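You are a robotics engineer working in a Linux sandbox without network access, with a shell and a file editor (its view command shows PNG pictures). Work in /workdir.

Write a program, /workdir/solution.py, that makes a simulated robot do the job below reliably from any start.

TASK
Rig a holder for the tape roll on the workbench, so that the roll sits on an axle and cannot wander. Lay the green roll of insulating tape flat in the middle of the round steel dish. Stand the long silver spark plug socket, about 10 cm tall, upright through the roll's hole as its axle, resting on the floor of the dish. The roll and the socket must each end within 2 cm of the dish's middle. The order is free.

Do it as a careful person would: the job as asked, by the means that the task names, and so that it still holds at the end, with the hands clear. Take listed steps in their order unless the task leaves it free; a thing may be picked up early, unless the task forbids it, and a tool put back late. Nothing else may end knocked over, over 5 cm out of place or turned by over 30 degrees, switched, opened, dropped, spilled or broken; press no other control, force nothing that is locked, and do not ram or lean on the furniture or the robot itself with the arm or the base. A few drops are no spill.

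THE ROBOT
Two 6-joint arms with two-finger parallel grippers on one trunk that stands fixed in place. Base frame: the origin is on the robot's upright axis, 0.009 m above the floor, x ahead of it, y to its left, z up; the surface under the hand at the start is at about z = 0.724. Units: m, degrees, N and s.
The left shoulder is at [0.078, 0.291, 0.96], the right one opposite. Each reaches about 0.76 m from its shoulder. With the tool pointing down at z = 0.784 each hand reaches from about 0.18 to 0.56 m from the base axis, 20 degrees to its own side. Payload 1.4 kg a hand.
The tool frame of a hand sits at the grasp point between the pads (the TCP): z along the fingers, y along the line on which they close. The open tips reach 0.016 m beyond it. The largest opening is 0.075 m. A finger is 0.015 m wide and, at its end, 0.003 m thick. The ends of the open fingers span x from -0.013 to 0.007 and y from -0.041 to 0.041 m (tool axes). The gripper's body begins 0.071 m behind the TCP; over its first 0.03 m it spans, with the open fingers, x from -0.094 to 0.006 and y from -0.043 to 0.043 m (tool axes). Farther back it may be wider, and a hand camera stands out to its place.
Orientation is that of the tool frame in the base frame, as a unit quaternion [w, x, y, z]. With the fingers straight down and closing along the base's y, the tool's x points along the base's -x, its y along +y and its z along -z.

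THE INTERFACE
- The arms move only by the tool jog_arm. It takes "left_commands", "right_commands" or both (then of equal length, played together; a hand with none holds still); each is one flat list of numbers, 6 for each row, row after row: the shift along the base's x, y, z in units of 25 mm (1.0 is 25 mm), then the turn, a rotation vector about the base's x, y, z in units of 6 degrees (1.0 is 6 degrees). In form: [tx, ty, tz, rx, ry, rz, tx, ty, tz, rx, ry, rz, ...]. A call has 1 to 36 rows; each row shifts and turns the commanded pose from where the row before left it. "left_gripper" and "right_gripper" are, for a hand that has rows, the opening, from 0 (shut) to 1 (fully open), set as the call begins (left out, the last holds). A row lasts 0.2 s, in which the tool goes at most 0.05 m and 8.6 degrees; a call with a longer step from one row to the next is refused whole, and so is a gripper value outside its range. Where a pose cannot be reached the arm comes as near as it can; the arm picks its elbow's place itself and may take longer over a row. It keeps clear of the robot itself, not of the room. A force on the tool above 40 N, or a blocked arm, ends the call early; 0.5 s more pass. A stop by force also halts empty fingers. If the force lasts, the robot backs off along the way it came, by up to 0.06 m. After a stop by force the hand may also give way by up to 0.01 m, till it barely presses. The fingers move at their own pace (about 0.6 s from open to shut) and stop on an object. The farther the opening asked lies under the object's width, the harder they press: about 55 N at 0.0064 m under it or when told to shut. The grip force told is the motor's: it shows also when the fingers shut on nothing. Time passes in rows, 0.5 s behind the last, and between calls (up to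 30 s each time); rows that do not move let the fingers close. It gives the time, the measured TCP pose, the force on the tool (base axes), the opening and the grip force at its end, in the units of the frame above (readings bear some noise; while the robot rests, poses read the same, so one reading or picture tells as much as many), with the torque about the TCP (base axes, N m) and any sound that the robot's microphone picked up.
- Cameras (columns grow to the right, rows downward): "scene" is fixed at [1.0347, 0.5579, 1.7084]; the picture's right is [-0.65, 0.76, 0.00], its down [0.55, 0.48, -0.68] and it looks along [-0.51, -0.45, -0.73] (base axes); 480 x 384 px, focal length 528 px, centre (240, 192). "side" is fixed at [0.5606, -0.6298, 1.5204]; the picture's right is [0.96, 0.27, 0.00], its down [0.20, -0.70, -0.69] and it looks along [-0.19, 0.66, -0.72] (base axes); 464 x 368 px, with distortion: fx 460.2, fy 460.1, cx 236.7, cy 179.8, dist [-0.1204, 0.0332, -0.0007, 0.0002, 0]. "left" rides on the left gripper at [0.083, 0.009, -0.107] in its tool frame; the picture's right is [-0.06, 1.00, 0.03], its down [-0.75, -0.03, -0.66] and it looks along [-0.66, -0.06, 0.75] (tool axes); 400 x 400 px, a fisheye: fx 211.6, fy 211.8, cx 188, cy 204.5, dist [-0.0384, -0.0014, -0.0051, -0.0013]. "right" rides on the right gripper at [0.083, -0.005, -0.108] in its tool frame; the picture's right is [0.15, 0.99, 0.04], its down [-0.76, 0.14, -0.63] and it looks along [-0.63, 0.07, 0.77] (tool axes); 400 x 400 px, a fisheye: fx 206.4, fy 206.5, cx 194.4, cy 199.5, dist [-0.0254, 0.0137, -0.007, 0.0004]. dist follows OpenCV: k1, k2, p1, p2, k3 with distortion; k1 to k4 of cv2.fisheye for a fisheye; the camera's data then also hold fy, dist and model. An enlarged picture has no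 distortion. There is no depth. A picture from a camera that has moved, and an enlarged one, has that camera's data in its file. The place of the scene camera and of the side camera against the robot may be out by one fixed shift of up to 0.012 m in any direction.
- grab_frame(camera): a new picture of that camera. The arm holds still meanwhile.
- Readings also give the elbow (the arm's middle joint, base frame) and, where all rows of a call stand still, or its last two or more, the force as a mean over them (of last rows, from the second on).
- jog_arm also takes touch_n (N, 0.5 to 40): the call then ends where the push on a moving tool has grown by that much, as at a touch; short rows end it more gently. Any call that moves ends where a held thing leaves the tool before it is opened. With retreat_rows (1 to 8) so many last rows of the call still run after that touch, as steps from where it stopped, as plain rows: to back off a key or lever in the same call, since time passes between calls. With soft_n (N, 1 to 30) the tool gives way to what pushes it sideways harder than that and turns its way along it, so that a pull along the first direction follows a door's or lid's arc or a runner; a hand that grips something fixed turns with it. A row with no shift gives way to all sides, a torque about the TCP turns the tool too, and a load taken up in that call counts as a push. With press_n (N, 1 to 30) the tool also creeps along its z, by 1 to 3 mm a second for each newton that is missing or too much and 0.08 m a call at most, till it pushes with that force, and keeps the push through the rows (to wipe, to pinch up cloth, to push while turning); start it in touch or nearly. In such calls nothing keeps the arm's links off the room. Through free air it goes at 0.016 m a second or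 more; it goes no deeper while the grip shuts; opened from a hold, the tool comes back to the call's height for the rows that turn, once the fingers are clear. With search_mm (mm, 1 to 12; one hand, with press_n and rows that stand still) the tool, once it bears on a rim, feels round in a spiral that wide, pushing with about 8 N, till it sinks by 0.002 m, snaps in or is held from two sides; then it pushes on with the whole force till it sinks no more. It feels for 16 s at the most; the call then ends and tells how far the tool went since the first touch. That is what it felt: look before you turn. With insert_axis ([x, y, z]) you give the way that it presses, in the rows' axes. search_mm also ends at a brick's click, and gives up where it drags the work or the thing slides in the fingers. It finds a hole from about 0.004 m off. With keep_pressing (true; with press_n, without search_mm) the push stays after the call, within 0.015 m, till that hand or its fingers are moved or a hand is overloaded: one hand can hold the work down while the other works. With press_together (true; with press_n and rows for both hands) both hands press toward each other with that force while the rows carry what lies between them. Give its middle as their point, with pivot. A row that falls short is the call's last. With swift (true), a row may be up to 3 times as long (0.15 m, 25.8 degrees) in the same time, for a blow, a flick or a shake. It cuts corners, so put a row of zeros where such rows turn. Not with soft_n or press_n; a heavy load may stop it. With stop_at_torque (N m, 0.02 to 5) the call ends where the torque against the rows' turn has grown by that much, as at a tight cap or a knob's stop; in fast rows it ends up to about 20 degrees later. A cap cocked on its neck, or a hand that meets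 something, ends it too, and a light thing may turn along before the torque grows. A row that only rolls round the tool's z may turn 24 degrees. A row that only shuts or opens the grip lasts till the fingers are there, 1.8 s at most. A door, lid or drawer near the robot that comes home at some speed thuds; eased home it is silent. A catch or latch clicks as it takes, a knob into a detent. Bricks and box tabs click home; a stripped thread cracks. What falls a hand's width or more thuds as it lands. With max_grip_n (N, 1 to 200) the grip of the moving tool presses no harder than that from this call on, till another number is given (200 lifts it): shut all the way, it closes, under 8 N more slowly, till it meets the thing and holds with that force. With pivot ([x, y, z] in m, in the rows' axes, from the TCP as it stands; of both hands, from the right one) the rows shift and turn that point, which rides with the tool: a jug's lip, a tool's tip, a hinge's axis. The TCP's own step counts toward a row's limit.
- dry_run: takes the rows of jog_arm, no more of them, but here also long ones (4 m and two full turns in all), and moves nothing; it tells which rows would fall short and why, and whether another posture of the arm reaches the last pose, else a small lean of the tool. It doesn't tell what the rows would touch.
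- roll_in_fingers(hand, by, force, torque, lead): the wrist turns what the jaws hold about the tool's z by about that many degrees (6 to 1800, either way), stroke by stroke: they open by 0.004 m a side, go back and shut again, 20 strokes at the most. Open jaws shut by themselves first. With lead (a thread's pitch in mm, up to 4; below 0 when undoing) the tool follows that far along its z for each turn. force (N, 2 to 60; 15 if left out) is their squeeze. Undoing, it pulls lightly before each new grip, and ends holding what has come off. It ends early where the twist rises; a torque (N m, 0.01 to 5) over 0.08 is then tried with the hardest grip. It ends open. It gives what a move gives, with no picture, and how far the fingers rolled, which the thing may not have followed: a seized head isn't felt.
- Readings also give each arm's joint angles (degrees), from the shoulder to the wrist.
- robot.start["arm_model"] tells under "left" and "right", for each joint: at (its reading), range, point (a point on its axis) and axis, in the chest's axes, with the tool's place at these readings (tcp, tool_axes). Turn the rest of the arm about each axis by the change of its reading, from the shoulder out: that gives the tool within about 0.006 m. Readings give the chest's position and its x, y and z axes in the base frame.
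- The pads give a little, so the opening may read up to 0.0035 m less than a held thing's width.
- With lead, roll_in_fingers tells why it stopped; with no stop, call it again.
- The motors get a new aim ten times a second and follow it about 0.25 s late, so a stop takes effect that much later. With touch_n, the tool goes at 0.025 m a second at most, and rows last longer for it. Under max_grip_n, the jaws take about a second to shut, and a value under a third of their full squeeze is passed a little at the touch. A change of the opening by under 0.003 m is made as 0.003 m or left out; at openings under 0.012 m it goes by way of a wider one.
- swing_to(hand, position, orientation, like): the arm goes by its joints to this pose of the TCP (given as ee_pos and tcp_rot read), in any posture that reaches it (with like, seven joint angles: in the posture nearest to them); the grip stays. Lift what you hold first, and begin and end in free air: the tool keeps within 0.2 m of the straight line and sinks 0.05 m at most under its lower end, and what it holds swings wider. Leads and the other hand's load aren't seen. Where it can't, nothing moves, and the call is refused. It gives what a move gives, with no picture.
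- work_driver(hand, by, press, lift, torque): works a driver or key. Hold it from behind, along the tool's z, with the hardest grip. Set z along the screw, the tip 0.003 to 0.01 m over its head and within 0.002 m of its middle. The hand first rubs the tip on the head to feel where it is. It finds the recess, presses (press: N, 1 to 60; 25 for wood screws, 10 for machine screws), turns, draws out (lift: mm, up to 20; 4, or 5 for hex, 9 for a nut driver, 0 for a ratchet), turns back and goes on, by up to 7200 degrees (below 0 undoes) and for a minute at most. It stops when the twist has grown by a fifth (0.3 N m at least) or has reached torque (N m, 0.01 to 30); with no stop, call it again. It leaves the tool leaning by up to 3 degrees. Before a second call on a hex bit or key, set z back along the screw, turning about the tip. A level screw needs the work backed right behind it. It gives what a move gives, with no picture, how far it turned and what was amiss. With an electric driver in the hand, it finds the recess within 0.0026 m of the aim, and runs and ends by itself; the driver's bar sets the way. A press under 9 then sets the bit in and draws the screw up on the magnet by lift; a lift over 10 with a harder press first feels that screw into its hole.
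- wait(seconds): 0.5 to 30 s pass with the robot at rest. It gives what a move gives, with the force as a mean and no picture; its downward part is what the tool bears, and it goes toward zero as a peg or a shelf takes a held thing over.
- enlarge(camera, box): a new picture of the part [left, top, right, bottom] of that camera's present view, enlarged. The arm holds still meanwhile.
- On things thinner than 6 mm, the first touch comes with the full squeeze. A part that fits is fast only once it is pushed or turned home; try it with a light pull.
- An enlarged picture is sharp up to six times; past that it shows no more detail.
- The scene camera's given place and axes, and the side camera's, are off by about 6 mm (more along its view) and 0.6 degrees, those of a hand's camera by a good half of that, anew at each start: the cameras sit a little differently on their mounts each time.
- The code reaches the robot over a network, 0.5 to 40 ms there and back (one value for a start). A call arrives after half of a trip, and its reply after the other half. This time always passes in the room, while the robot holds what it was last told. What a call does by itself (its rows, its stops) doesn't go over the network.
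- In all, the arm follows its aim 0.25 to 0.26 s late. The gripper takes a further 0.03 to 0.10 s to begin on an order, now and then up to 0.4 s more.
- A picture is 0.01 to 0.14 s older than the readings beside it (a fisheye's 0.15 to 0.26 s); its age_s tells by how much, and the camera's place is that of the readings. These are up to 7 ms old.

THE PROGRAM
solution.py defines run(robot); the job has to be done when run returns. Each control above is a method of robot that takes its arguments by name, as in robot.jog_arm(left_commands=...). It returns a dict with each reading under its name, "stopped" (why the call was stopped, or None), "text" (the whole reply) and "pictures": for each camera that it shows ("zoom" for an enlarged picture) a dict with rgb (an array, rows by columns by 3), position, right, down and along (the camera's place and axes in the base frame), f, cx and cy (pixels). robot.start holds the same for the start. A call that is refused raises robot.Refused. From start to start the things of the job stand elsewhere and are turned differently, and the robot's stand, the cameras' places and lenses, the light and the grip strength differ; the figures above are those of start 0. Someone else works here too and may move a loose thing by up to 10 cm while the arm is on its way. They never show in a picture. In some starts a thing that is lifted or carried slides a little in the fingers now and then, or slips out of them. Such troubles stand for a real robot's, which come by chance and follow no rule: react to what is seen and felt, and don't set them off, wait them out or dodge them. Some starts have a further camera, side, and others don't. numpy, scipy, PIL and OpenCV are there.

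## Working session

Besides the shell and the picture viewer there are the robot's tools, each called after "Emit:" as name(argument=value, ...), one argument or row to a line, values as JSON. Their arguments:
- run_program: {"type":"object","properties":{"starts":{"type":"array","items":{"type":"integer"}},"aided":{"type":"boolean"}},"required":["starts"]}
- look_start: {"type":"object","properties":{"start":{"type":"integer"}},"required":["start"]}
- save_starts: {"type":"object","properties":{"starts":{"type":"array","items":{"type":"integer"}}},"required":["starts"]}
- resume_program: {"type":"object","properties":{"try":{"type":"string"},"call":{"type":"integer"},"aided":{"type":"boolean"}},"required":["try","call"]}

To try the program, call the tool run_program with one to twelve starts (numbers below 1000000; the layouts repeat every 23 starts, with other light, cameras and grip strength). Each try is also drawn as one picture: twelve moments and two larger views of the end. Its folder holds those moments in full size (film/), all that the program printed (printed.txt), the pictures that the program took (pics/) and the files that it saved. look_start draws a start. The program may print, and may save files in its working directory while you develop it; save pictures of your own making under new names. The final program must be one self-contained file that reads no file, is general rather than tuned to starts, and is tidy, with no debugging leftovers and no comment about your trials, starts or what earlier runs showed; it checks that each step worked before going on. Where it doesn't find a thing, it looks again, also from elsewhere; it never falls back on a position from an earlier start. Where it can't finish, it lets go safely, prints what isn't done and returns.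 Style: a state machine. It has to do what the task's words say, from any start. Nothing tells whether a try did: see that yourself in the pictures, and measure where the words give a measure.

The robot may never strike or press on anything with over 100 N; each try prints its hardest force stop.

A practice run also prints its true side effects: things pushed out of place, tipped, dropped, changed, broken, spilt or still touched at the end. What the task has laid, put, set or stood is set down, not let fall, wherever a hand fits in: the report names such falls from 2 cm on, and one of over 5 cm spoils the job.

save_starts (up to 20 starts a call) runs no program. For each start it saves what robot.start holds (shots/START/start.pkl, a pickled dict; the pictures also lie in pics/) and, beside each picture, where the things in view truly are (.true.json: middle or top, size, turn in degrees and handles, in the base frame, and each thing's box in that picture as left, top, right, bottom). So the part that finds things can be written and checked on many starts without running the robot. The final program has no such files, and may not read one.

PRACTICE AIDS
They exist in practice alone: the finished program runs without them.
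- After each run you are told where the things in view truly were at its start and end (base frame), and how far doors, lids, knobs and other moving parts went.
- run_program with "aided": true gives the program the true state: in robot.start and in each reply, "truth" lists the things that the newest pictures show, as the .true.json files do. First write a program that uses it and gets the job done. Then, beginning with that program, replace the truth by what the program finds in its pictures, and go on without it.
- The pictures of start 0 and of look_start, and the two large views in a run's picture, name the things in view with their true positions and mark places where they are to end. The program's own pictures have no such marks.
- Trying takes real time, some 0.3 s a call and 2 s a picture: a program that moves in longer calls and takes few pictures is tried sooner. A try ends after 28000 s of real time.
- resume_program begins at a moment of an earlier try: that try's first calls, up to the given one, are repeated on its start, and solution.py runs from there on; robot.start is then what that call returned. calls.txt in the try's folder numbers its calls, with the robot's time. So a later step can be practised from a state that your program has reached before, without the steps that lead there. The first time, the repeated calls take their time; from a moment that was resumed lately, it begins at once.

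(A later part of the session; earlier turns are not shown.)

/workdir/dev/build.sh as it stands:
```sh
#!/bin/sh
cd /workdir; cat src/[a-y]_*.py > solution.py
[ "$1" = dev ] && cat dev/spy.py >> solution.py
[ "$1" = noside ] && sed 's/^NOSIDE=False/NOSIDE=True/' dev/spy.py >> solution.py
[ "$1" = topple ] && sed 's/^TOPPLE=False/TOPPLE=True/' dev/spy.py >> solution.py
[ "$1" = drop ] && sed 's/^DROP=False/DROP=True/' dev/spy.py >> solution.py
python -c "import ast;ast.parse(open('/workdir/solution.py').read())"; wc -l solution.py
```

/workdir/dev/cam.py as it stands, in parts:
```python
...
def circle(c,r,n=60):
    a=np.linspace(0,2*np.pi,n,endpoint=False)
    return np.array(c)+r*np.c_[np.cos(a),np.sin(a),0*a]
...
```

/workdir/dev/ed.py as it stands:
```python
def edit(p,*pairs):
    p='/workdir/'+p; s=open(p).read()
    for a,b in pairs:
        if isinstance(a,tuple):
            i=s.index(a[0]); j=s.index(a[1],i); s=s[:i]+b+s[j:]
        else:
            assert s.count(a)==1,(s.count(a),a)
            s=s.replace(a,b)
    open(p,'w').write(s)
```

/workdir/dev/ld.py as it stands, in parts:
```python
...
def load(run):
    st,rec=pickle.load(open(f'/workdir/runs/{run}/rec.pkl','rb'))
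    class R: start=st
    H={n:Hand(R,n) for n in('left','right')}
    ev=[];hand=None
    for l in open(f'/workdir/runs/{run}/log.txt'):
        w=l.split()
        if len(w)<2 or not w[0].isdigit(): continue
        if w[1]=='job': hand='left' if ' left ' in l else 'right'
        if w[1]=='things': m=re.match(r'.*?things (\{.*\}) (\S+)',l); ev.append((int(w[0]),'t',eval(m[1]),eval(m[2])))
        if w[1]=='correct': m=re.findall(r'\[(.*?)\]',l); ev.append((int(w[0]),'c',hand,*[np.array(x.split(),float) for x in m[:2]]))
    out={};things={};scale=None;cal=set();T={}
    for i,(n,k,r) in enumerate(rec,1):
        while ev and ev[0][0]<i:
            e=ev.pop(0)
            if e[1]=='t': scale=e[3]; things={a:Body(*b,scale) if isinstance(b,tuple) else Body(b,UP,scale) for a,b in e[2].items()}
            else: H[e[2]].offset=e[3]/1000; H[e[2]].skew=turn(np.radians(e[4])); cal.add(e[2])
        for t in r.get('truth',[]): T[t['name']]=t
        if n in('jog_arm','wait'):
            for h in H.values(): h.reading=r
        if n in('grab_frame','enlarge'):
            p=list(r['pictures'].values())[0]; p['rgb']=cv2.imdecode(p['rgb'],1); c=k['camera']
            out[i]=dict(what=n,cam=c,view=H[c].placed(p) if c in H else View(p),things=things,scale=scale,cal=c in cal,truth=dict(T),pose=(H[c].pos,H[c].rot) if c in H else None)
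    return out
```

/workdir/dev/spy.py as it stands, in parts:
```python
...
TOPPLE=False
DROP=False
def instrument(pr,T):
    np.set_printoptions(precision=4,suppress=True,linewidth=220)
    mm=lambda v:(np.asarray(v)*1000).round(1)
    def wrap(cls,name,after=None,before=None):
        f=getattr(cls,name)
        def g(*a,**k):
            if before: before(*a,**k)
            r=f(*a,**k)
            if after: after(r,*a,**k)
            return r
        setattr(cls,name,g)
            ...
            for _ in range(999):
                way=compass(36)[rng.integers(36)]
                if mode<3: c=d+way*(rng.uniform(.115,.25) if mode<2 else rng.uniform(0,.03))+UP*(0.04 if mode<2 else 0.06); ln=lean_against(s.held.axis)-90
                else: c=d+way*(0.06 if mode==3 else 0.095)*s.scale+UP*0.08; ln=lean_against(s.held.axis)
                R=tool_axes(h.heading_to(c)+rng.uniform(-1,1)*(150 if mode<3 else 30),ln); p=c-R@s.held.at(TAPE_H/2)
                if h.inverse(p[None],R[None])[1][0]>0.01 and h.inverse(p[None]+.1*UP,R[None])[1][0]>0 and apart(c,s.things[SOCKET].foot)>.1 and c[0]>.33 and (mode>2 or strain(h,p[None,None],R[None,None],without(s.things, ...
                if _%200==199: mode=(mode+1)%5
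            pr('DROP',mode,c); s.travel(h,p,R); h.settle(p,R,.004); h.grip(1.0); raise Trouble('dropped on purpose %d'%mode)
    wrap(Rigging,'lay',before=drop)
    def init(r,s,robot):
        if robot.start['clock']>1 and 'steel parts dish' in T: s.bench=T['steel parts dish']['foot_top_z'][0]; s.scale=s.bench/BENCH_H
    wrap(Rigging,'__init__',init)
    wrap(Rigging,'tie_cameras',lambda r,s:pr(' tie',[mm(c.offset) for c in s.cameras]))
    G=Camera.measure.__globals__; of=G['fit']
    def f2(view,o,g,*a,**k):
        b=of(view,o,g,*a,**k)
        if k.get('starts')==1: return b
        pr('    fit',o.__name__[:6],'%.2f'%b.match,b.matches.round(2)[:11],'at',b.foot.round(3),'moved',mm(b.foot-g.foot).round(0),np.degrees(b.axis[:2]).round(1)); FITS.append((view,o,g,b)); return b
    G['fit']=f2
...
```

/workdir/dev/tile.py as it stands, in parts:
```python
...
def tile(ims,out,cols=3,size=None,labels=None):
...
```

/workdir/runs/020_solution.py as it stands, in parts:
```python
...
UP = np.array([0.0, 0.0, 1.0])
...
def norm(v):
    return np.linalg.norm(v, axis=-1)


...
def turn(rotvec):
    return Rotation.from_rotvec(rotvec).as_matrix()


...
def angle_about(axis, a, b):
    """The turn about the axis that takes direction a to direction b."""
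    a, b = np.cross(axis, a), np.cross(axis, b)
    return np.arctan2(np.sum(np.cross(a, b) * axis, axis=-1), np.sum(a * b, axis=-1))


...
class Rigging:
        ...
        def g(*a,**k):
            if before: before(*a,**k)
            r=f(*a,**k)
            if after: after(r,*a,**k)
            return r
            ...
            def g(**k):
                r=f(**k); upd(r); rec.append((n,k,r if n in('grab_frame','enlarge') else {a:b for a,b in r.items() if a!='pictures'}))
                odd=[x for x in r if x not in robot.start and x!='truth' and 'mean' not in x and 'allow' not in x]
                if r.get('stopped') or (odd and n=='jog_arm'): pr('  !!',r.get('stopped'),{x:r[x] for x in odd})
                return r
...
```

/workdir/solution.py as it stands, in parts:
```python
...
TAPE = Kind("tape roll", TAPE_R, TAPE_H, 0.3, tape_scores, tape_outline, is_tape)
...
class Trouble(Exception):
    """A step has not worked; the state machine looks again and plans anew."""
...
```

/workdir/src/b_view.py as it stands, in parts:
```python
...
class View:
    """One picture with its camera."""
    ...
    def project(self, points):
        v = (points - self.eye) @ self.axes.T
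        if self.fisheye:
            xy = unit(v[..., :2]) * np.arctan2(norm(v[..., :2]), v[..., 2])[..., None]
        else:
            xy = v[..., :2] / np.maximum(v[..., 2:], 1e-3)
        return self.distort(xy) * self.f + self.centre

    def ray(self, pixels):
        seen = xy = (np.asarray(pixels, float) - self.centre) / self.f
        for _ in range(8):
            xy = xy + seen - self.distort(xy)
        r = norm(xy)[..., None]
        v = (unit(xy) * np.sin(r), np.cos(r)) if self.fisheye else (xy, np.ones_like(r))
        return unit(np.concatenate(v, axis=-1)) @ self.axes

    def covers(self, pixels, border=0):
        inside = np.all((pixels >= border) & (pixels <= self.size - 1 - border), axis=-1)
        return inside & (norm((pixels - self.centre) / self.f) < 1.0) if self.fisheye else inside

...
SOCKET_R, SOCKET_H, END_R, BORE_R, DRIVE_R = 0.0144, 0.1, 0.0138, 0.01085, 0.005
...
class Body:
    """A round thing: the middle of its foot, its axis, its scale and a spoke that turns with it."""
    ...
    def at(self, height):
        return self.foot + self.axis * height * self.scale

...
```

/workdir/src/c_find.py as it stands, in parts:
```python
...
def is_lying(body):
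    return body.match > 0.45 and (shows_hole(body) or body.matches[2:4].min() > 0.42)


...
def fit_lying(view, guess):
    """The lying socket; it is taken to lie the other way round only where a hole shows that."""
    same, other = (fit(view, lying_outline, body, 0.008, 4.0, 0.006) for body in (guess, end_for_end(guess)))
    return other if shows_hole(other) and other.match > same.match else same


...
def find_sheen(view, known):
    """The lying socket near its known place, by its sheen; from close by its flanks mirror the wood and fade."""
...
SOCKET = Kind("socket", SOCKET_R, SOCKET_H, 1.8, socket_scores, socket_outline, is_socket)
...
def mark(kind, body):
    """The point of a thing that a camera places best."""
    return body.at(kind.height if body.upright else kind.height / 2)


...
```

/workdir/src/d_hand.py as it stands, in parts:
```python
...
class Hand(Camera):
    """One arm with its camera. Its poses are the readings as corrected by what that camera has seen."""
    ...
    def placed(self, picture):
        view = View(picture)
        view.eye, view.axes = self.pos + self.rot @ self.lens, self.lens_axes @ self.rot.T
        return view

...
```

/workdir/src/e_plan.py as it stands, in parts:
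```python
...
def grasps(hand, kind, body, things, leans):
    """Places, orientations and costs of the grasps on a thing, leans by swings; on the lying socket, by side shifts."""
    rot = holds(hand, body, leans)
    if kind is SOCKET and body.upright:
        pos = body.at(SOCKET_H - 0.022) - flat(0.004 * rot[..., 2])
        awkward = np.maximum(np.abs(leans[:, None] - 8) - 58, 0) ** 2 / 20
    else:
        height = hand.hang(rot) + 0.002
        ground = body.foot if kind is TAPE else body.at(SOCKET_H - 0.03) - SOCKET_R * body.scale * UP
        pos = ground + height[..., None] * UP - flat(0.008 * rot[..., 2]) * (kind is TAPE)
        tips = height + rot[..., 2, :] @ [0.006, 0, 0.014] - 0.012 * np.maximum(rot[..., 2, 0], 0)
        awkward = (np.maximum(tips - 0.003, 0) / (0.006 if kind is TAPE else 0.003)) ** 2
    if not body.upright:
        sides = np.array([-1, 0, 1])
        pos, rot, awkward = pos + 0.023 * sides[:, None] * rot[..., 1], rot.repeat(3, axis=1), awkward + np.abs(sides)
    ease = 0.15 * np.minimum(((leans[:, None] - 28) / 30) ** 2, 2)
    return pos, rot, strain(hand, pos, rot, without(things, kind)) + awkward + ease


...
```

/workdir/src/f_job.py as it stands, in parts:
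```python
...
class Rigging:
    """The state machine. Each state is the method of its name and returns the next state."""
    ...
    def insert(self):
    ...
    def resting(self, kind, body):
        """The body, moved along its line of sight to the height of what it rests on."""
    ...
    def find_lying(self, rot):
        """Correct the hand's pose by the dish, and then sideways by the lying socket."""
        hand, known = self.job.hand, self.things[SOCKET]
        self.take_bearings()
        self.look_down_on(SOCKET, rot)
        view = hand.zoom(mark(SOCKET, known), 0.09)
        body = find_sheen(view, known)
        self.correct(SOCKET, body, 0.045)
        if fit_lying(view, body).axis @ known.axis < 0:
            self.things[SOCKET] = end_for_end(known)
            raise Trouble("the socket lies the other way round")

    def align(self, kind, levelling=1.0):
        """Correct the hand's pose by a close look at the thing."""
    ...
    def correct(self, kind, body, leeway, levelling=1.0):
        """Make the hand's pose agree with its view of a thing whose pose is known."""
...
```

View /workdir/runs/034_start7/film.png

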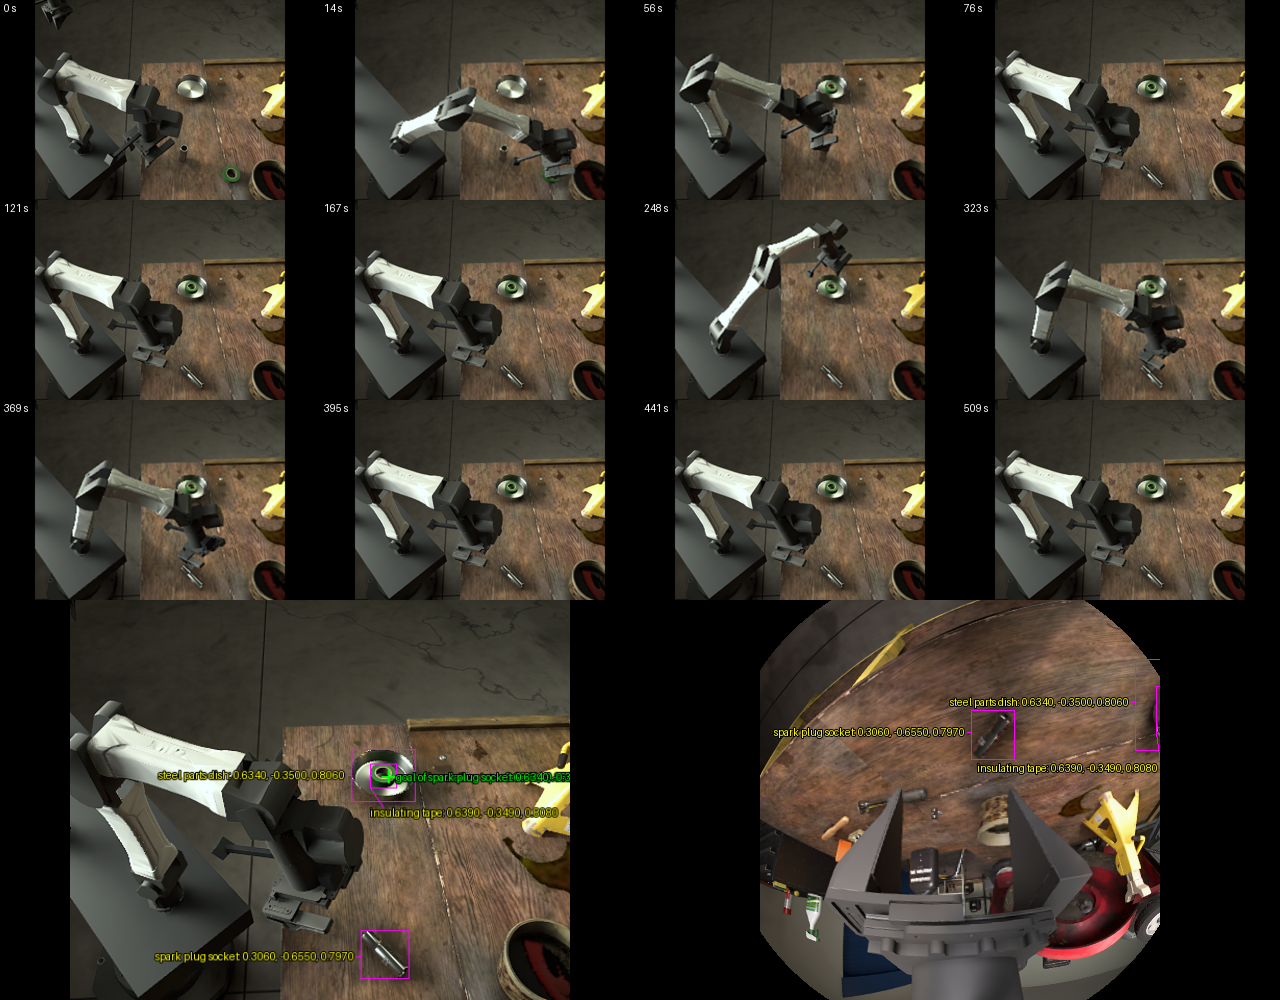

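```bash
cd /workdir && ls runs/*/rec.pkl | wc -l; for f in runs/*/log.txt; do n=$(grep -c "'socket': (array" $f); [ $n -gt 0 ] && echo -n "$(dirname $f | cut -d/ -f2):$n "; done; echo; cat dev/l5.py | head -50; cat dev/tile.py; python - <<'E'
import pickle
s,rec=pickle.load(open('/workdir/runs/034_start7/rec.pkl','rb'))
n,k,r=rec[91]
print(n,k,[ (t) for t in r.get('truth',[]) if 'plug socket' in t['name']], r.keys())
print({a:b for a,b in r['pictures']['zoom'].items() if a!='rgb'})
n,k,r=rec[92]
print(n,[ (t) for t in r.get('truth',[]) if 'plug socket' in t['name']])
E
```

```text
85
014_start13:7 014_start14:9 014_start15:1 014_start16:5 014_start9:9 015_start14:10 015_start16:9 015_start18:5 015_start19:10 015_start20:4 015_start9:9 018_start16:2 018_start21:1 018_start22:1 020_start18:6 023_start27:2 027_start31:30 029_start32:11 029_start37:3 029_start39:19 029_start42:19 029_start44:1 029_start45:2 030_start32:1 030_start42:12 030_start45:1 030_start62:2 031_start28:1 031_start33:2 031_start35:6 031_start42:2 031_start47:19 034_start7:19 
from ld import *
def streak(view,known,reach=0.04):
    middle=known.at(SOCKET_H/2); plan=Plan(middle[:2],(0.13,0.13))
    shine,seen=plan.lay(view,lightness(view)-4*warmth(view),middle[2]+0.7*SOCKET_R*known.scale)
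    shine=seen*np.clip(shine-np.median(shine[seen]),0,1).astype(np.float32)
    L=SOCKET_H*known.scale; W=2*SOCKET_R*known.scale
    inner=bar_mean(shine,known.axis,L,W); outer=bar_mean(shine,known.axis,L+0.02,W+0.02)
    score=(inner+.3*bar_mean(shine,known.axis,L,W/2)-outer)*(apart(plan.points,middle)<reach)
    s,p=plan.peaks(score,0.05,1)[0]
    return s,Body(known.foot+flat(p-middle),known.axis,known.scale)
ims=[];lab=[]
for n,p,eye,axes,f,ax,sc,cal in pickle.load(open('/workdir/dev/lying.pkl','rb')):
    v=View(p); v.eye,v.axes=eye,axes; g=Body(f,ax,sc)
    s,b=streak(v,g); e=fit_fallen(v,b)
    im=draw(v,shaft_outline,b,col=(0,255,0)); draw(v,fallen_outline,e,im)
    c=np.clip(v.project(b.at(.05)).astype(int),[100,160],[300,240]); ims.append(im[c[1]-160:c[1]+160,c[0]-100:c[0]+100]); lab.append(n[1:]+'c'*cal+f' {s:.2f} {e.match:.2f}'+'+'*bool(is_fallen(e)))
tile(ims,'/workdir/dev/t.png',10,labels=lab)
import cv2,numpy as np,sys
def tile(ims,out,cols=3,size=None,labels=None):
    h=max(i.shape[0] for i in ims); w=max(i.shape[1] for i in ims)
    rows=(len(ims)+cols-1)//cols
    M=np.zeros((rows*h,cols*w,3),np.uint8)
    for k,i in enumerate(ims):
        if i.ndim==2: i=np.dstack([i]*3)
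        y,x=k//cols*h,k%cols*w
        M[y:y+i.shape[0],x:x+i.shape[1]]=i
        if labels: cv2.putText(M,str(labels[k]),(x+4,y+14),0,0.5,(255,255,0),1)
    if size: M=cv2.resize(M,None,fx=size,fy=size,interpolation=cv2.INTER_AREA)
    cv2.imwrite(out,M[...,::-1])
if __name__=='__main__':
    fs=sys.argv[3:]
    tile([cv2.imread(f)[...,::-1] for f in fs],sys.argv[1],int(sys.argv[2]),labels=[f.split('/')[-1][:-4] for f in fs])
enlarge {'camera': 'right', 'box': [100, 0, 281, 181]} [{'name': 'spark plug socket', 'centre': [0.306, -0.655, 0.797], 'size': [0.03, 0.029, 0.1], 'yaw': 179.0, 'tilt': 90, 'foot_top_z': [0.776, 0.817]}] dict_keys(['stopped', 'text', '1.27 times; it has an f, cx and cy of its own', 'truth', 'pictures'])
{'position': array([ 0.3092, -0.5235,  0.9841]), 'right': array([ 0.9978,  0.0643, -0.0181]), 'down': array([ 0.038 , -0.3222,  0.9459]), 'along': array([ 0.055 , -0.9445, -0.324 ]), 'f': 271.1, 'cx': 217.4, 'cy': 424.5, 'age_s': 0.238}
jog_arm [{'name': 'spark plug socket', 'centre': [0.306, -0.655, 0.797], 'size': [0.03, 0.029, 0.1], 'yaw': 179.0, 'tilt': 90, 'foot_top_z': [0.776, 0.817]}]
```

```bash
cd /workdir && cat dev/ld.py && cat > dev/l6.py <<'E'
from ld import *
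import re,glob,types
from numpy import array
out=[]
for f in sorted(glob.glob('/workdir/runs/*/log.txt')):
    d=f[:-8]; name=d.split('/')[-1]
    if name<'018': continue
    L=open(f).read().split('\n')
    if not any("'socket': (array" in l for l in L): continue
    start,rec=pickle.load(open(d+'/rec.pkl','rb'))
    for p in start['pictures'].values():
        if p['rgb'].ndim<3: p['rgb']=cv2.imdecode(p['rgb'],1)
    robot=types.SimpleNamespace(start=start); H={}
    known=None; seen=[]
    for l in L:
        if ' things ' in l:
            s=l[l.index('{'):]; th=eval(s[:s.rindex('}')+1]); sc=float(s[s.rindex('}')+1:])
            known=Body(*th['socket'],sc) if isinstance(th.get('socket'),tuple) else None
        if '== SET_ASIDE' in l or '== INSERT' in l: known=None
        if known and 'correct dish' in l:
            c=int(l[:3]); off,sk=[np.array(x.split(),float) for x in re.findall(r'\[(.*?)\]',l)]
            j=c
            while j<len(rec) and rec[j][0] not in('enlarge','grab_frame'): j+=1
            if j>=len(rec) or rec[j][0]!='enlarge' or rec[j][1]['camera'] not in('left','right'): continue
            hn=rec[j][1]['camera']; h=H.setdefault(hn,None) or Hand(robot,hn); H[hn]=h
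            h.reading=rec[j-1][2]; h.offset=off/1000; h.skew=turn(np.radians(sk))
            p=dict(rec[j][2]['pictures']['zoom']); p['rgb']=cv2.imdecode(p['rgb'],1); v=h.placed(p)
            key=np.r_[v.eye,known.at(.05)]
            if any(norm(key-k)<.02 for k in seen): continue
            seen.append(key); out.append((f'{name}:{j+1}',p,v.eye,v.axes,known.foot,known.axis,sc,True))
pickle.dump(out,open('/workdir/dev/lying2.pkl','wb')); print(len(out))
E
cd dev && python l6.py && cat > l7.py <<'E'
from ld import *
ims=[];lab=[]
for n,p,eye,axes,f,ax,sc,cal in pickle.load(open('/workdir/dev/lying2.pkl','rb')):
    v=View(p); v.eye,v.axes=eye,axes; g=Body(f,ax,sc)
    b=find_sheen(v,g); e=fit_lying(v,g)
    im=np.ascontiguousarray(p['rgb'].copy())
    for x,col in((g,(0,128,255)),(b,(0,255,0)),(e,(255,0,0))):
        if x:
            for t in (0,.1): cv2.circle(im,tuple(int(u) for u in v.project(x.at(t))),2,col,-1)
    c=np.clip(v.project(g.at(.05)).astype(int),[90,130],[310,270]); ims.append(im[c[1]-130:c[1]+130,c[0]-90:c[0]+90]); lab.append(n[1:].replace('_start','/')+f' {e.match:.2f}'+'+'*bool(is_lying(e)))
tile(ims,'/workdir/dev/t.png',9,labels=lab)
E
python l7.py
```

```text
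"""load a run: views with the corrections and beliefs that the log tells"""
import sys; sys.path.insert(0,'/workdir/dev')
from lib import *
import pickle,re
from numpy import array
def load(run):
    st,rec=pickle.load(open(f'/workdir/runs/{run}/rec.pkl','rb'))
    class R: start=st
    H={n:Hand(R,n) for n in('left','right')}
    ev=[];hand=None
    for l in open(f'/workdir/runs/{run}/log.txt'):
        w=l.split()
        if len(w)<2 or not w[0].isdigit(): continue
        if w[1]=='job': hand='left' if ' left ' in l else 'right'
        if w[1]=='things': m=re.match(r'.*?things (\{.*\}) (\S+)',l); ev.append((int(w[0]),'t',eval(m[1]),eval(m[2])))
        if w[1]=='correct': m=re.findall(r'\[(.*?)\]',l); ev.append((int(w[0]),'c',hand,*[np.array(x.split(),float) for x in m[:2]]))
    out={};things={};scale=None;cal=set();T={}
    for i,(n,k,r) in enumerate(rec,1):
        while ev and ev[0][0]<i:
            e=ev.pop(0)
            if e[1]=='t': scale=e[3]; things={a:Body(*b,scale) if isinstance(b,tuple) else Body(b,UP,scale) for a,b in e[2].items()}
            else: H[e[2]].offset=e[3]/1000; H[e[2]].skew=turn(np.radians(e[4])); cal.add(e[2])
        for t in r.get('truth',[]): T[t['name']]=t
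        if n in('jog_arm','wait'):
            for h in H.values(): h.reading=r
        if n in('grab_frame','enlarge'):
            p=list(r['pictures'].values())[0]; p['rgb']=cv2.imdecode(p['rgb'],1); c=k['camera']
            out[i]=dict(what=n,cam=c,view=H[c].placed(p) if c in H else View(p),things=things,scale=scale,cal=c in cal,truth=dict(T),pose=(H[c].pos,H[c].rot) if c in H else None)
    return out
37
```

View /workdir/dev/t.png

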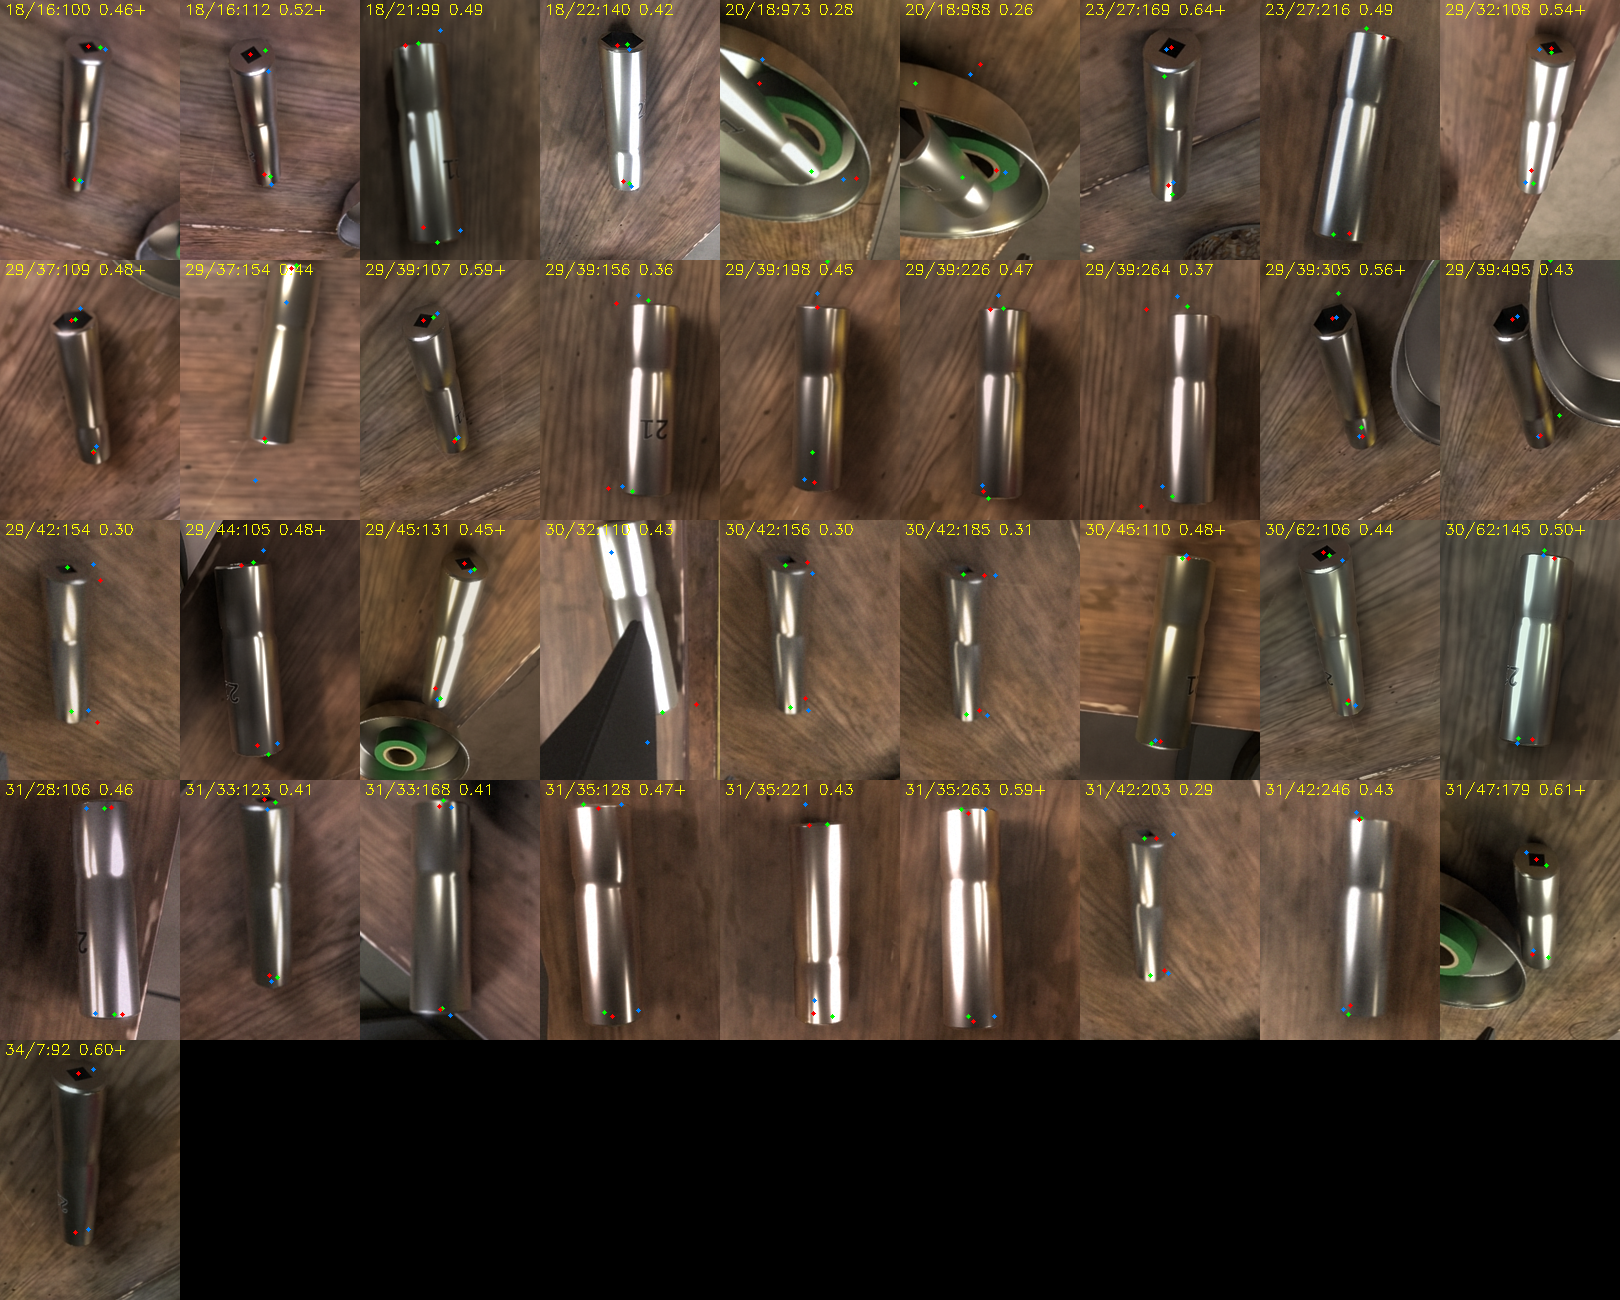

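```bash
cd /workdir && python - <<'E'
import sys; sys.path.insert(0,'dev')
from ed import edit
edit('src/f_job.py',('''        body = find_sheen(view, known)
        self.correct(SOCKET, body, 0.045)
        if fit_lying(view, body).axis @ known.axis < 0:
''','''        sheen = find_sheen(view, known)
        body = max((fit_lying(view, guess) for guess in (known, sheen) if guess), key=lambda body: body.match)
        self.correct(SOCKET, self.resting(SOCKET, body) if is_lying(body) else sheen, 0.045)
        if body.axis @ known.axis < 0:
'''))
edit('src/e_plan.py',('pos + 0.023 * sides','pos + 0.018 * sides'))
E
cat > dev/l8.py <<'E'
from ld import *
ims=[];lab=[]
for n,p,eye,axes,f,ax,sc,cal in pickle.load(open('/workdir/dev/lying2.pkl','rb')):
    v=View(p); v.eye,v.axes=eye,axes; g=Body(f,ax,sc)
    b=find_sheen(v,g); e=max((fit_lying(v,x) for x in (g,b) if x),key=lambda x:x.match)
    class S: bench=f[2]-SOCKET_R*sc; scale=sc
    r=Rigging.resting(S,SOCKET,e); side=np.cross(UP,ax)
    d=lambda x:((mark(SOCKET,x)-mark(SOCKET,g))@np.array([side,ax]).T*1000).round()
    print(n,'+' if is_lying(e) else ' ','%.2f'%e.match,d(r),b and d(b),'turn %.0f'%np.degrees(angle_about(UP,ax,r.axis)))
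E
sh dev/build.sh; cd dev; python l8.py; cd ..; sh dev/build.sh noside
```

```text
1446 solution.py
018_start16:100 + 0.46 [8. 0.] [2. 0.] turn -178
018_start16:112 + 0.55 [ -8. -12.] [ -1. -10.] turn 2
018_start21:99   0.49 [-18.   1.] [-12.   5.] turn 0
018_start22:140   0.42 [-6. -3.] [-1. -2.] turn 0
020_start18:973   0.44 [38. 10.] [20. 12.] turn 12
020_start18:988   0.26 [-0.  5.] [29. -9.] turn -7
023_start27:169 + 0.64 [-1.  1.] [-2. 14.] turn -4
023_start27:216   0.49 [8. 1.] [ 0. -0.] turn -1
029_start32:108 + 0.54 [ 5. -7.] [7. 1.] turn -2
029_start37:109 + 0.48 [ 4. -5.] [ 3. -5.] turn 1
029_start37:154   0.44 [  0. -19.] [  2. -19.] turn 1
029_start39:107 + 0.60 [-6.  2.] [-2.  1.] turn 3
029_start39:156   0.44 [13.  3.] [5. 2.] turn 2
029_start39:198   0.45 [3. 4.] [  3. -15.] turn 3
029_start39:226   0.47 [-1.  5.] [3. 6.] turn 2
029_start39:264   0.38 [-12.   9.] [5. 5.] turn 3
029_start39:305 + 0.56 [ 0. -0.] [-4. 11.] turn 3
029_start39:495   0.43 [ 1. -0.] [-21.  20.] turn 3
029_start42:154   0.35 [-13.   3.] [-14.   3.] turn 2
029_start44:105 + 0.49 [-11.   3.] [-5.  6.] turn 0
029_start45:131 + 0.46 [-4. -8.] [ 2. -1.] turn -0
030_start32:110   0.52 [  5. -17.] [ 10. -15.] turn 1
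030_start42:156   0.32 [-12.  -8.] [-16.  -1.] turn 5
030_start42:185   0.31 [-7. -1.] [-19.   2.] turn -0
030_start45:110 + 0.48 [2. 1.] [-2.  2.] turn 1
030_start62:106 + 0.54 [-8. -4.] [-6. -3.] turn 2
030_start62:145 + 0.50 [ 6. -1.] [-0. -2.] turn 1
031_start28:106   0.46 [12.  0.] [9. 1.] turn 0
031_start33:123   0.41 [-1. -4.] [ 4. -3.] turn -0
031_start33:168   0.42 [-5. -1.] [-4. -3.] turn 0
031_start35:128 + 0.48 [-12.   2.] [-18.  -1.] turn -1
031_start35:221   0.43 [-1. -9.] [-10. -10.] turn -1
031_start35:263 + 0.59 [-10.   2.] [-12.  -0.] turn -1
031_start42:203   0.33 [-13.  -0.] [-18.   4.] turn 5
031_start42:246   0.43 [2. 0.] [2. 2.] turn 1
031_start47:179 + 0.61 [2. 4.] [11.  6.] turn -4
034_start7:92 + 0.60 [ 9. -3.] None turn 178
1531 solution.py
```

Emit:
resume_program(
  try="034_start7",
  call=74,
  aided=true,
)

```text
start 7: the program ran to its end; ended at 335 s after 243 calls; force stops 0; side effects: none; picture: runs/035_start7/film.png
truly, at the start (base frame, m): insulating tape middle [0.426, -0.753, 0.794], turned 139.0 degrees; steel parts dish middle [0.634, -0.35, 0.806], turned 138.0 degrees; spark plug socket middle [0.335, -0.578, 0.834], turned 117.0 degrees
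truly, at the end (base frame, m): insulating tape middle [0.637, -0.349, 0.808], turned -174.0 degrees; steel parts dish middle [0.634, -0.35, 0.806], turned 138.0 degrees; spark plug socket middle [0.637, -0.35, 0.849], turned 148.0 degrees
truly, parts that move: jack stand release lever turns from 0 (shut) to 48 (open) degrees: -0 at the start, -0 to -0 on the way, -0 at the end
PICK: the socket lies the other way round
PICK: stopped in row 7 (right hand): the held thing left the tool; the commanded pose is now the measured one
SET_ASIDE: stopped in row 4 (right hand): the held thing left the tool; the commanded pose is now the measured one
Done: the roll lies in the middle of the dish and the socket stands through it.
```

```bash
cd /workdir && python - <<'E'
import sys; sys.path.insert(0,'dev')
from ed import edit
edit('src/f_job.py',('''        self.correct(SOCKET, self.resting(SOCKET, body) if is_lying(body) else sheen, 0.045)
''',''),('''            raise Trouble("the socket lies the other way round")
''','''            raise Trouble("the socket lies the other way round")
        self.correct(SOCKET, self.resting(SOCKET, body) if is_lying(body) else sheen, 0.045)
'''))
edit('dev/spy.py',("DROP=False\n","DROP=False\nGIVEUP=False\n"),("    wrap(Rigging,'lay',before=drop)\n","""    wrap(Rigging,'lay',before=drop)
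    def quit_(r,s,*a):
        if GIVEUP and s.job.kind is (SOCKET if s.scale>1 else TAPE): s.MAX_SETBACKS=2; raise Trouble('refused on purpose')
    wrap(Rigging,'come_over_dish',quit_)
"""))
edit('dev/build.sh',('python -c','''[ "$1" = giveup ] && sed 's/^GIVEUP=False/GIVEUP=True/' dev/spy.py >> solution.py
python -c'''))
E
grep "== \|PRINT" runs/021_start18/log.txt | grep -v DECIDE | head -8 | cut -c1-130; sh dev/build.sh giveup
```

```text
  0 == SURVEY i[0.656, -0.102, 0.74]t0 s[0.695, 0.172, 0.752]t0 s[0.467, 0.03, 0.777]t0
 10 == PICK i[0.656, -0.102, 0.74]t0 s[0.695, 0.172, 0.752]t0 s[0.467, 0.03, 0.777]t0
 26 PRINT PICK: the tape roll is not where it was
 26 == WITHDRAW i[0.755, -0.045, 0.74]t0 s[0.695, 0.172, 0.752]t0 s[0.467, 0.03, 0.777]t0
 28 == SURVEY i[0.755, -0.045, 0.74]t0 s[0.695, 0.172, 0.752]t0 s[0.467, 0.03, 0.777]t0
 35 == PICK i[0.755, -0.045, 0.74]t0 s[0.695, 0.172, 0.752]t0 s[0.467, 0.03, 0.777]t0
 46 == DRAW_NEAR i[0.755, -0.045, 0.74]t0 s[0.695, 0.172, 0.752]t0 s[0.467, 0.03, 0.777]t0
 56 == WITHDRAW i[0.715, -0.059, 0.74]t0 s[0.695, 0.172, 0.752]t0 s[0.467, 0.03, 0.777]t0
1535 solution.py
```

Emit:
run_program(
  starts=[56,85],
  aided=true,
)

```text
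start 56: the program ran to its end; ended at 106 s after 114 calls; force stops 0; side effects: none; picture: runs/036_start56/film.png
truly, at the start (base frame, m): insulating tape middle [0.703, -0.047, 0.807], turned 46.0 degrees; steel parts dish middle [0.564, 0.153, 0.819], turned 9.0 degrees; spark plug socket middle [0.412, 0.109, 0.848], turned -66.0 degrees; ratchet middle [0.629, -0.376, 0.813], turned -37.0 degrees; socket middle [0.732, -0.272, 0.812], turned -140.0 degrees; extension bar middle [0.761, -0.409, 0.807], turned -108.0 degrees
truly, at the end (base frame, m): insulating tape middle [0.565, 0.154, 0.822], turned 67.0 degrees; steel parts dish middle [0.564, 0.153, 0.819], turned 9.0 degrees; spark plug socket middle [0.419, 0.111, 0.848], turned -87.0 degrees
INSERT: refused on purpose
INSERT: refused on purpose
Not done: the socket is not stood through it there

start 85: the program ran to its end; ended at 72 s after 73 calls; force stops 0; side effects: none; picture: runs/036_start85/film.png
truly, at the start (base frame, m): insulating tape middle [0.502, -0.232, 0.752], turned -147.0 degrees; steel parts dish middle [0.517, 0.195, 0.763], turned -61.0 degrees; spark plug socket middle [0.38, 0.028, 0.789], turned 2.0 degrees; ratchet middle [0.525, -0.501, 0.758], turned -92.0 degrees; socket middle [0.634, -0.426, 0.756], turned -44.0 degrees
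truly, at the end (base frame, m): insulating tape middle [0.513, -0.227, 0.752], turned -158.0 degrees; steel parts dish middle [0.517, 0.195, 0.763], turned -61.0 degrees; spark plug socket middle [0.38, 0.028, 0.789], turned 2.0 degrees; ratchet middle [0.525, -0.501, 0.758], turned -92.0 degrees; socket middle [0.634, -0.426, 0.756], turned -44.0 degrees; new spark plug middle [0.562, -0.722, 0.754], turned -19.0 degrees; spark plug carton middle [0.565, -0.714, 0.751], turned -109.0 degrees; extension bar middle [0.639, -0.562, 0.751], turned -131.0 degrees
truly, parts that move: jack stand release lever turns from 0 (shut) to 48 (open) degrees: -0 at the start, -0 to -0 on the way, -0 at the end; jack stand post slides from 0 (shut) to 127 (open) mm: 25.1 at the start, 25.1 to 25.1 on the way, 25.1 at the end
LAY: refused on purpose
LAY: refused on purpose
Not done: the roll is not laid in the middle of the dish; the socket is not stood through it there
```

```bash
cd /workdir && sh dev/build.sh dev
```

```text
1535 solution.py
```

Emit:
resume_program(
  try="021_start18",
  call=28,
  aided=true,
)

```text
start 18: the program ran to its end; ended at 202 s after 186 calls; force stops 0; side effects: none; picture: runs/037_start18/film.png
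truly, at the start (base frame, m): insulating tape middle [0.656, -0.102, 0.74], turned -167.0 degrees; steel parts dish middle [0.695, 0.172, 0.752], turned 93.0 degrees; spark plug socket middle [0.467, 0.03, 0.777], turned 85.0 degrees; extension bar middle [0.346, -0.448, 0.741], turned -127.0 degrees; funnel middle [0.318, -0.631, 0.793], turned -152.0 degrees; ratchet middle [0.308, -0.355, 0.746], turned -130.0 degrees; socket middle [0.43, -0.362, 0.745], turned -111.0 degrees; lid middle [0.492, -0.72, 0.938], turned -88.0 degrees; new spark plug middle [0.192, -0.582, 0.743], turned -69.0 degrees; spark plug carton middle [0.2, -0.579, 0.739], turned -159.0 degrees; spare jack stand release lever middle [0.248, -0.746, 0.899], turned to -0.0 degrees (shut 0.0, open 48.0); motor oil bottle middle [0.492, -0.72, 0.838], turned -88.0 degrees; spare jack stand post middle [0.261, -0.783, 0.925], slid to -0.0 (shut 0.0, open 0.127); spare jack stand middle [0.262, -0.784, 0.849], turned -127.0 degrees; new air filter middle [0.165, -0.673, 0.741], turned -150.0 degrees; wire brush middle [0.107, -0.56, 0.752], turned -152.0 degrees
truly, at the end (base frame, m): insulating tape middle [0.699, 0.173, 0.754], turned -100.0 degrees; steel parts dish middle [0.695, 0.172, 0.752], turned 93.0 degrees; spark plug socket middle [0.702, 0.174, 0.791], turned 108.0 degrees; extension bar middle [0.346, -0.448, 0.741], turned -127.0 degrees; ratchet middle [0.308, -0.355, 0.746], turned -130.0 degrees; funnel middle [0.318, -0.631, 0.793], turned -152.0 degrees; new spark plug middle [0.192, -0.582, 0.743], turned -69.0 degrees; spark plug carton middle [0.2, -0.579, 0.739], turned -159.0 degrees; spare jack stand release lever middle [0.248, -0.746, 0.899], turned to -0.0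 degrees (shut 0.0, open 48.0); socket middle [0.43, -0.362, 0.745], turned -111.0 degrees; spare jack stand post middle [0.261, -0.783, 0.925], slid to -0.0 (shut 0.0, open 0.127); lid middle [0.492, -0.72, 0.938], turned -88.0 degrees; wire brush middle [0.107, -0.56, 0.752], turned -152.0 degrees; new air filter middle [0.165, -0.673, 0.741], turned -150.0 degrees; spare jack stand middle [0.262, -0.784, 0.849], turned -127.0 degrees; motor oil bottle middle [0.492, -0.72, 0.838], turned -88.0 degrees
truly, parts that move: spare jack stand release lever turns from 0 (shut) to 48 (open) degrees: -0 at the start, -0 to -0 on the way, -0 at the end; spare jack stand post slides from 0 (shut) to 127 (open) mm: -0 at the start, -0 to -0 on the way, -0 at the end; jack stand release lever turns from 0 (shut) to 48 (open) degrees: -0 at the start, -0 to -0 on the way, -0 at the end
Done: the roll lies in the middle of the dish and the socket stands through it.
```

```bash
cd /workdir && grep "== STROKE" -A14 runs/037_start18/log.txt | grep "==" | cut -c1-120; sh dev/build.sh && cp solution.py dev/final_v2.py && python - <<'E'
import ast,re,collections
src=open('/workdir/solution.py').read(); t=ast.parse(src)
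words=collections.Counter(re.findall(r'\w+',src))
names={n.name for n in ast.walk(t) if isinstance(n,(ast.FunctionDef,ast.ClassDef))}|{n.id for n in ast.walk(t) if isinstance(n,ast.Name)}|{n.attr for n in ast.walk(t) if isinstance(n,ast.Attribute) and isinstance(n.ctx,ast.Store)}|{n.arg for n in ast.walk(t) if isinstance(n,ast.arg)}
print('used once:',sorted(n for n in names if words[n]==1))
print('longest line',max(map(len,src.split('\n'))))
import random; random.seed(5); print([23*random.randrange(10,43000)+k for k in range(23)])
E
grep -n -i "open(\|truth\|pickle\|debug\|trial\|imwrite\|print(" solution.py
```

```text
 25 == STROKE i[0.755, -0.045, 0.74]t0 s[0.695, 0.172, 0.752]t0 s[0.467, 0.03, 0.777]t0
 35 == WITHDRAW i[0.718, -0.058, 0.74]t0 s[0.695, 0.172, 0.752]t0 s[0.467, 0.03, 0.777]t0
1446 solution.py
used once: ['Exception', 'bool', 'decide', 'getattr', 'give_up', 'insert', 'list', 'put_back', 'ray', 'set_aside', 'sorted', 'stroke', 'super', 'survey', 'tip_over', 'tuple', 'withdraw']
longest line 133
[939136, 385251, 540640, 983046, 799162, 43935, 702081, 375620, 978451, 78393, 236657, 170878, 560637, 707263, 371901, 574164, 819851, 153933, 865347, 376069, 20007, 326920, 615456]
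1039:            print(f"{state.name}: {trouble}")
1058:        print("Not found:", ", ".join(kind.name for kind in missing))
1065:                print("Done: the roll lies in the middle of the dish and the socket stands through it.")
1202:        print("Not done:", "; ".join(self.undone() or ["the result could not be confirmed"]))
```

```bash
cd /workdir && python - <<'E'
p='src/b_view.py'; s=open(p).read()
a=s.index('    def ray(self'); b=s.index('    def covers(self')
open(p,'w').write(s[:a]+s[b:])
E
sh dev/build.sh && cp solution.py dev/final_v2.py && python -c "import solution" && md5sum solution.py
```

```text
1438 solution.py
b71fd7cf8a756e3d80c926a237372922  solution.py
```

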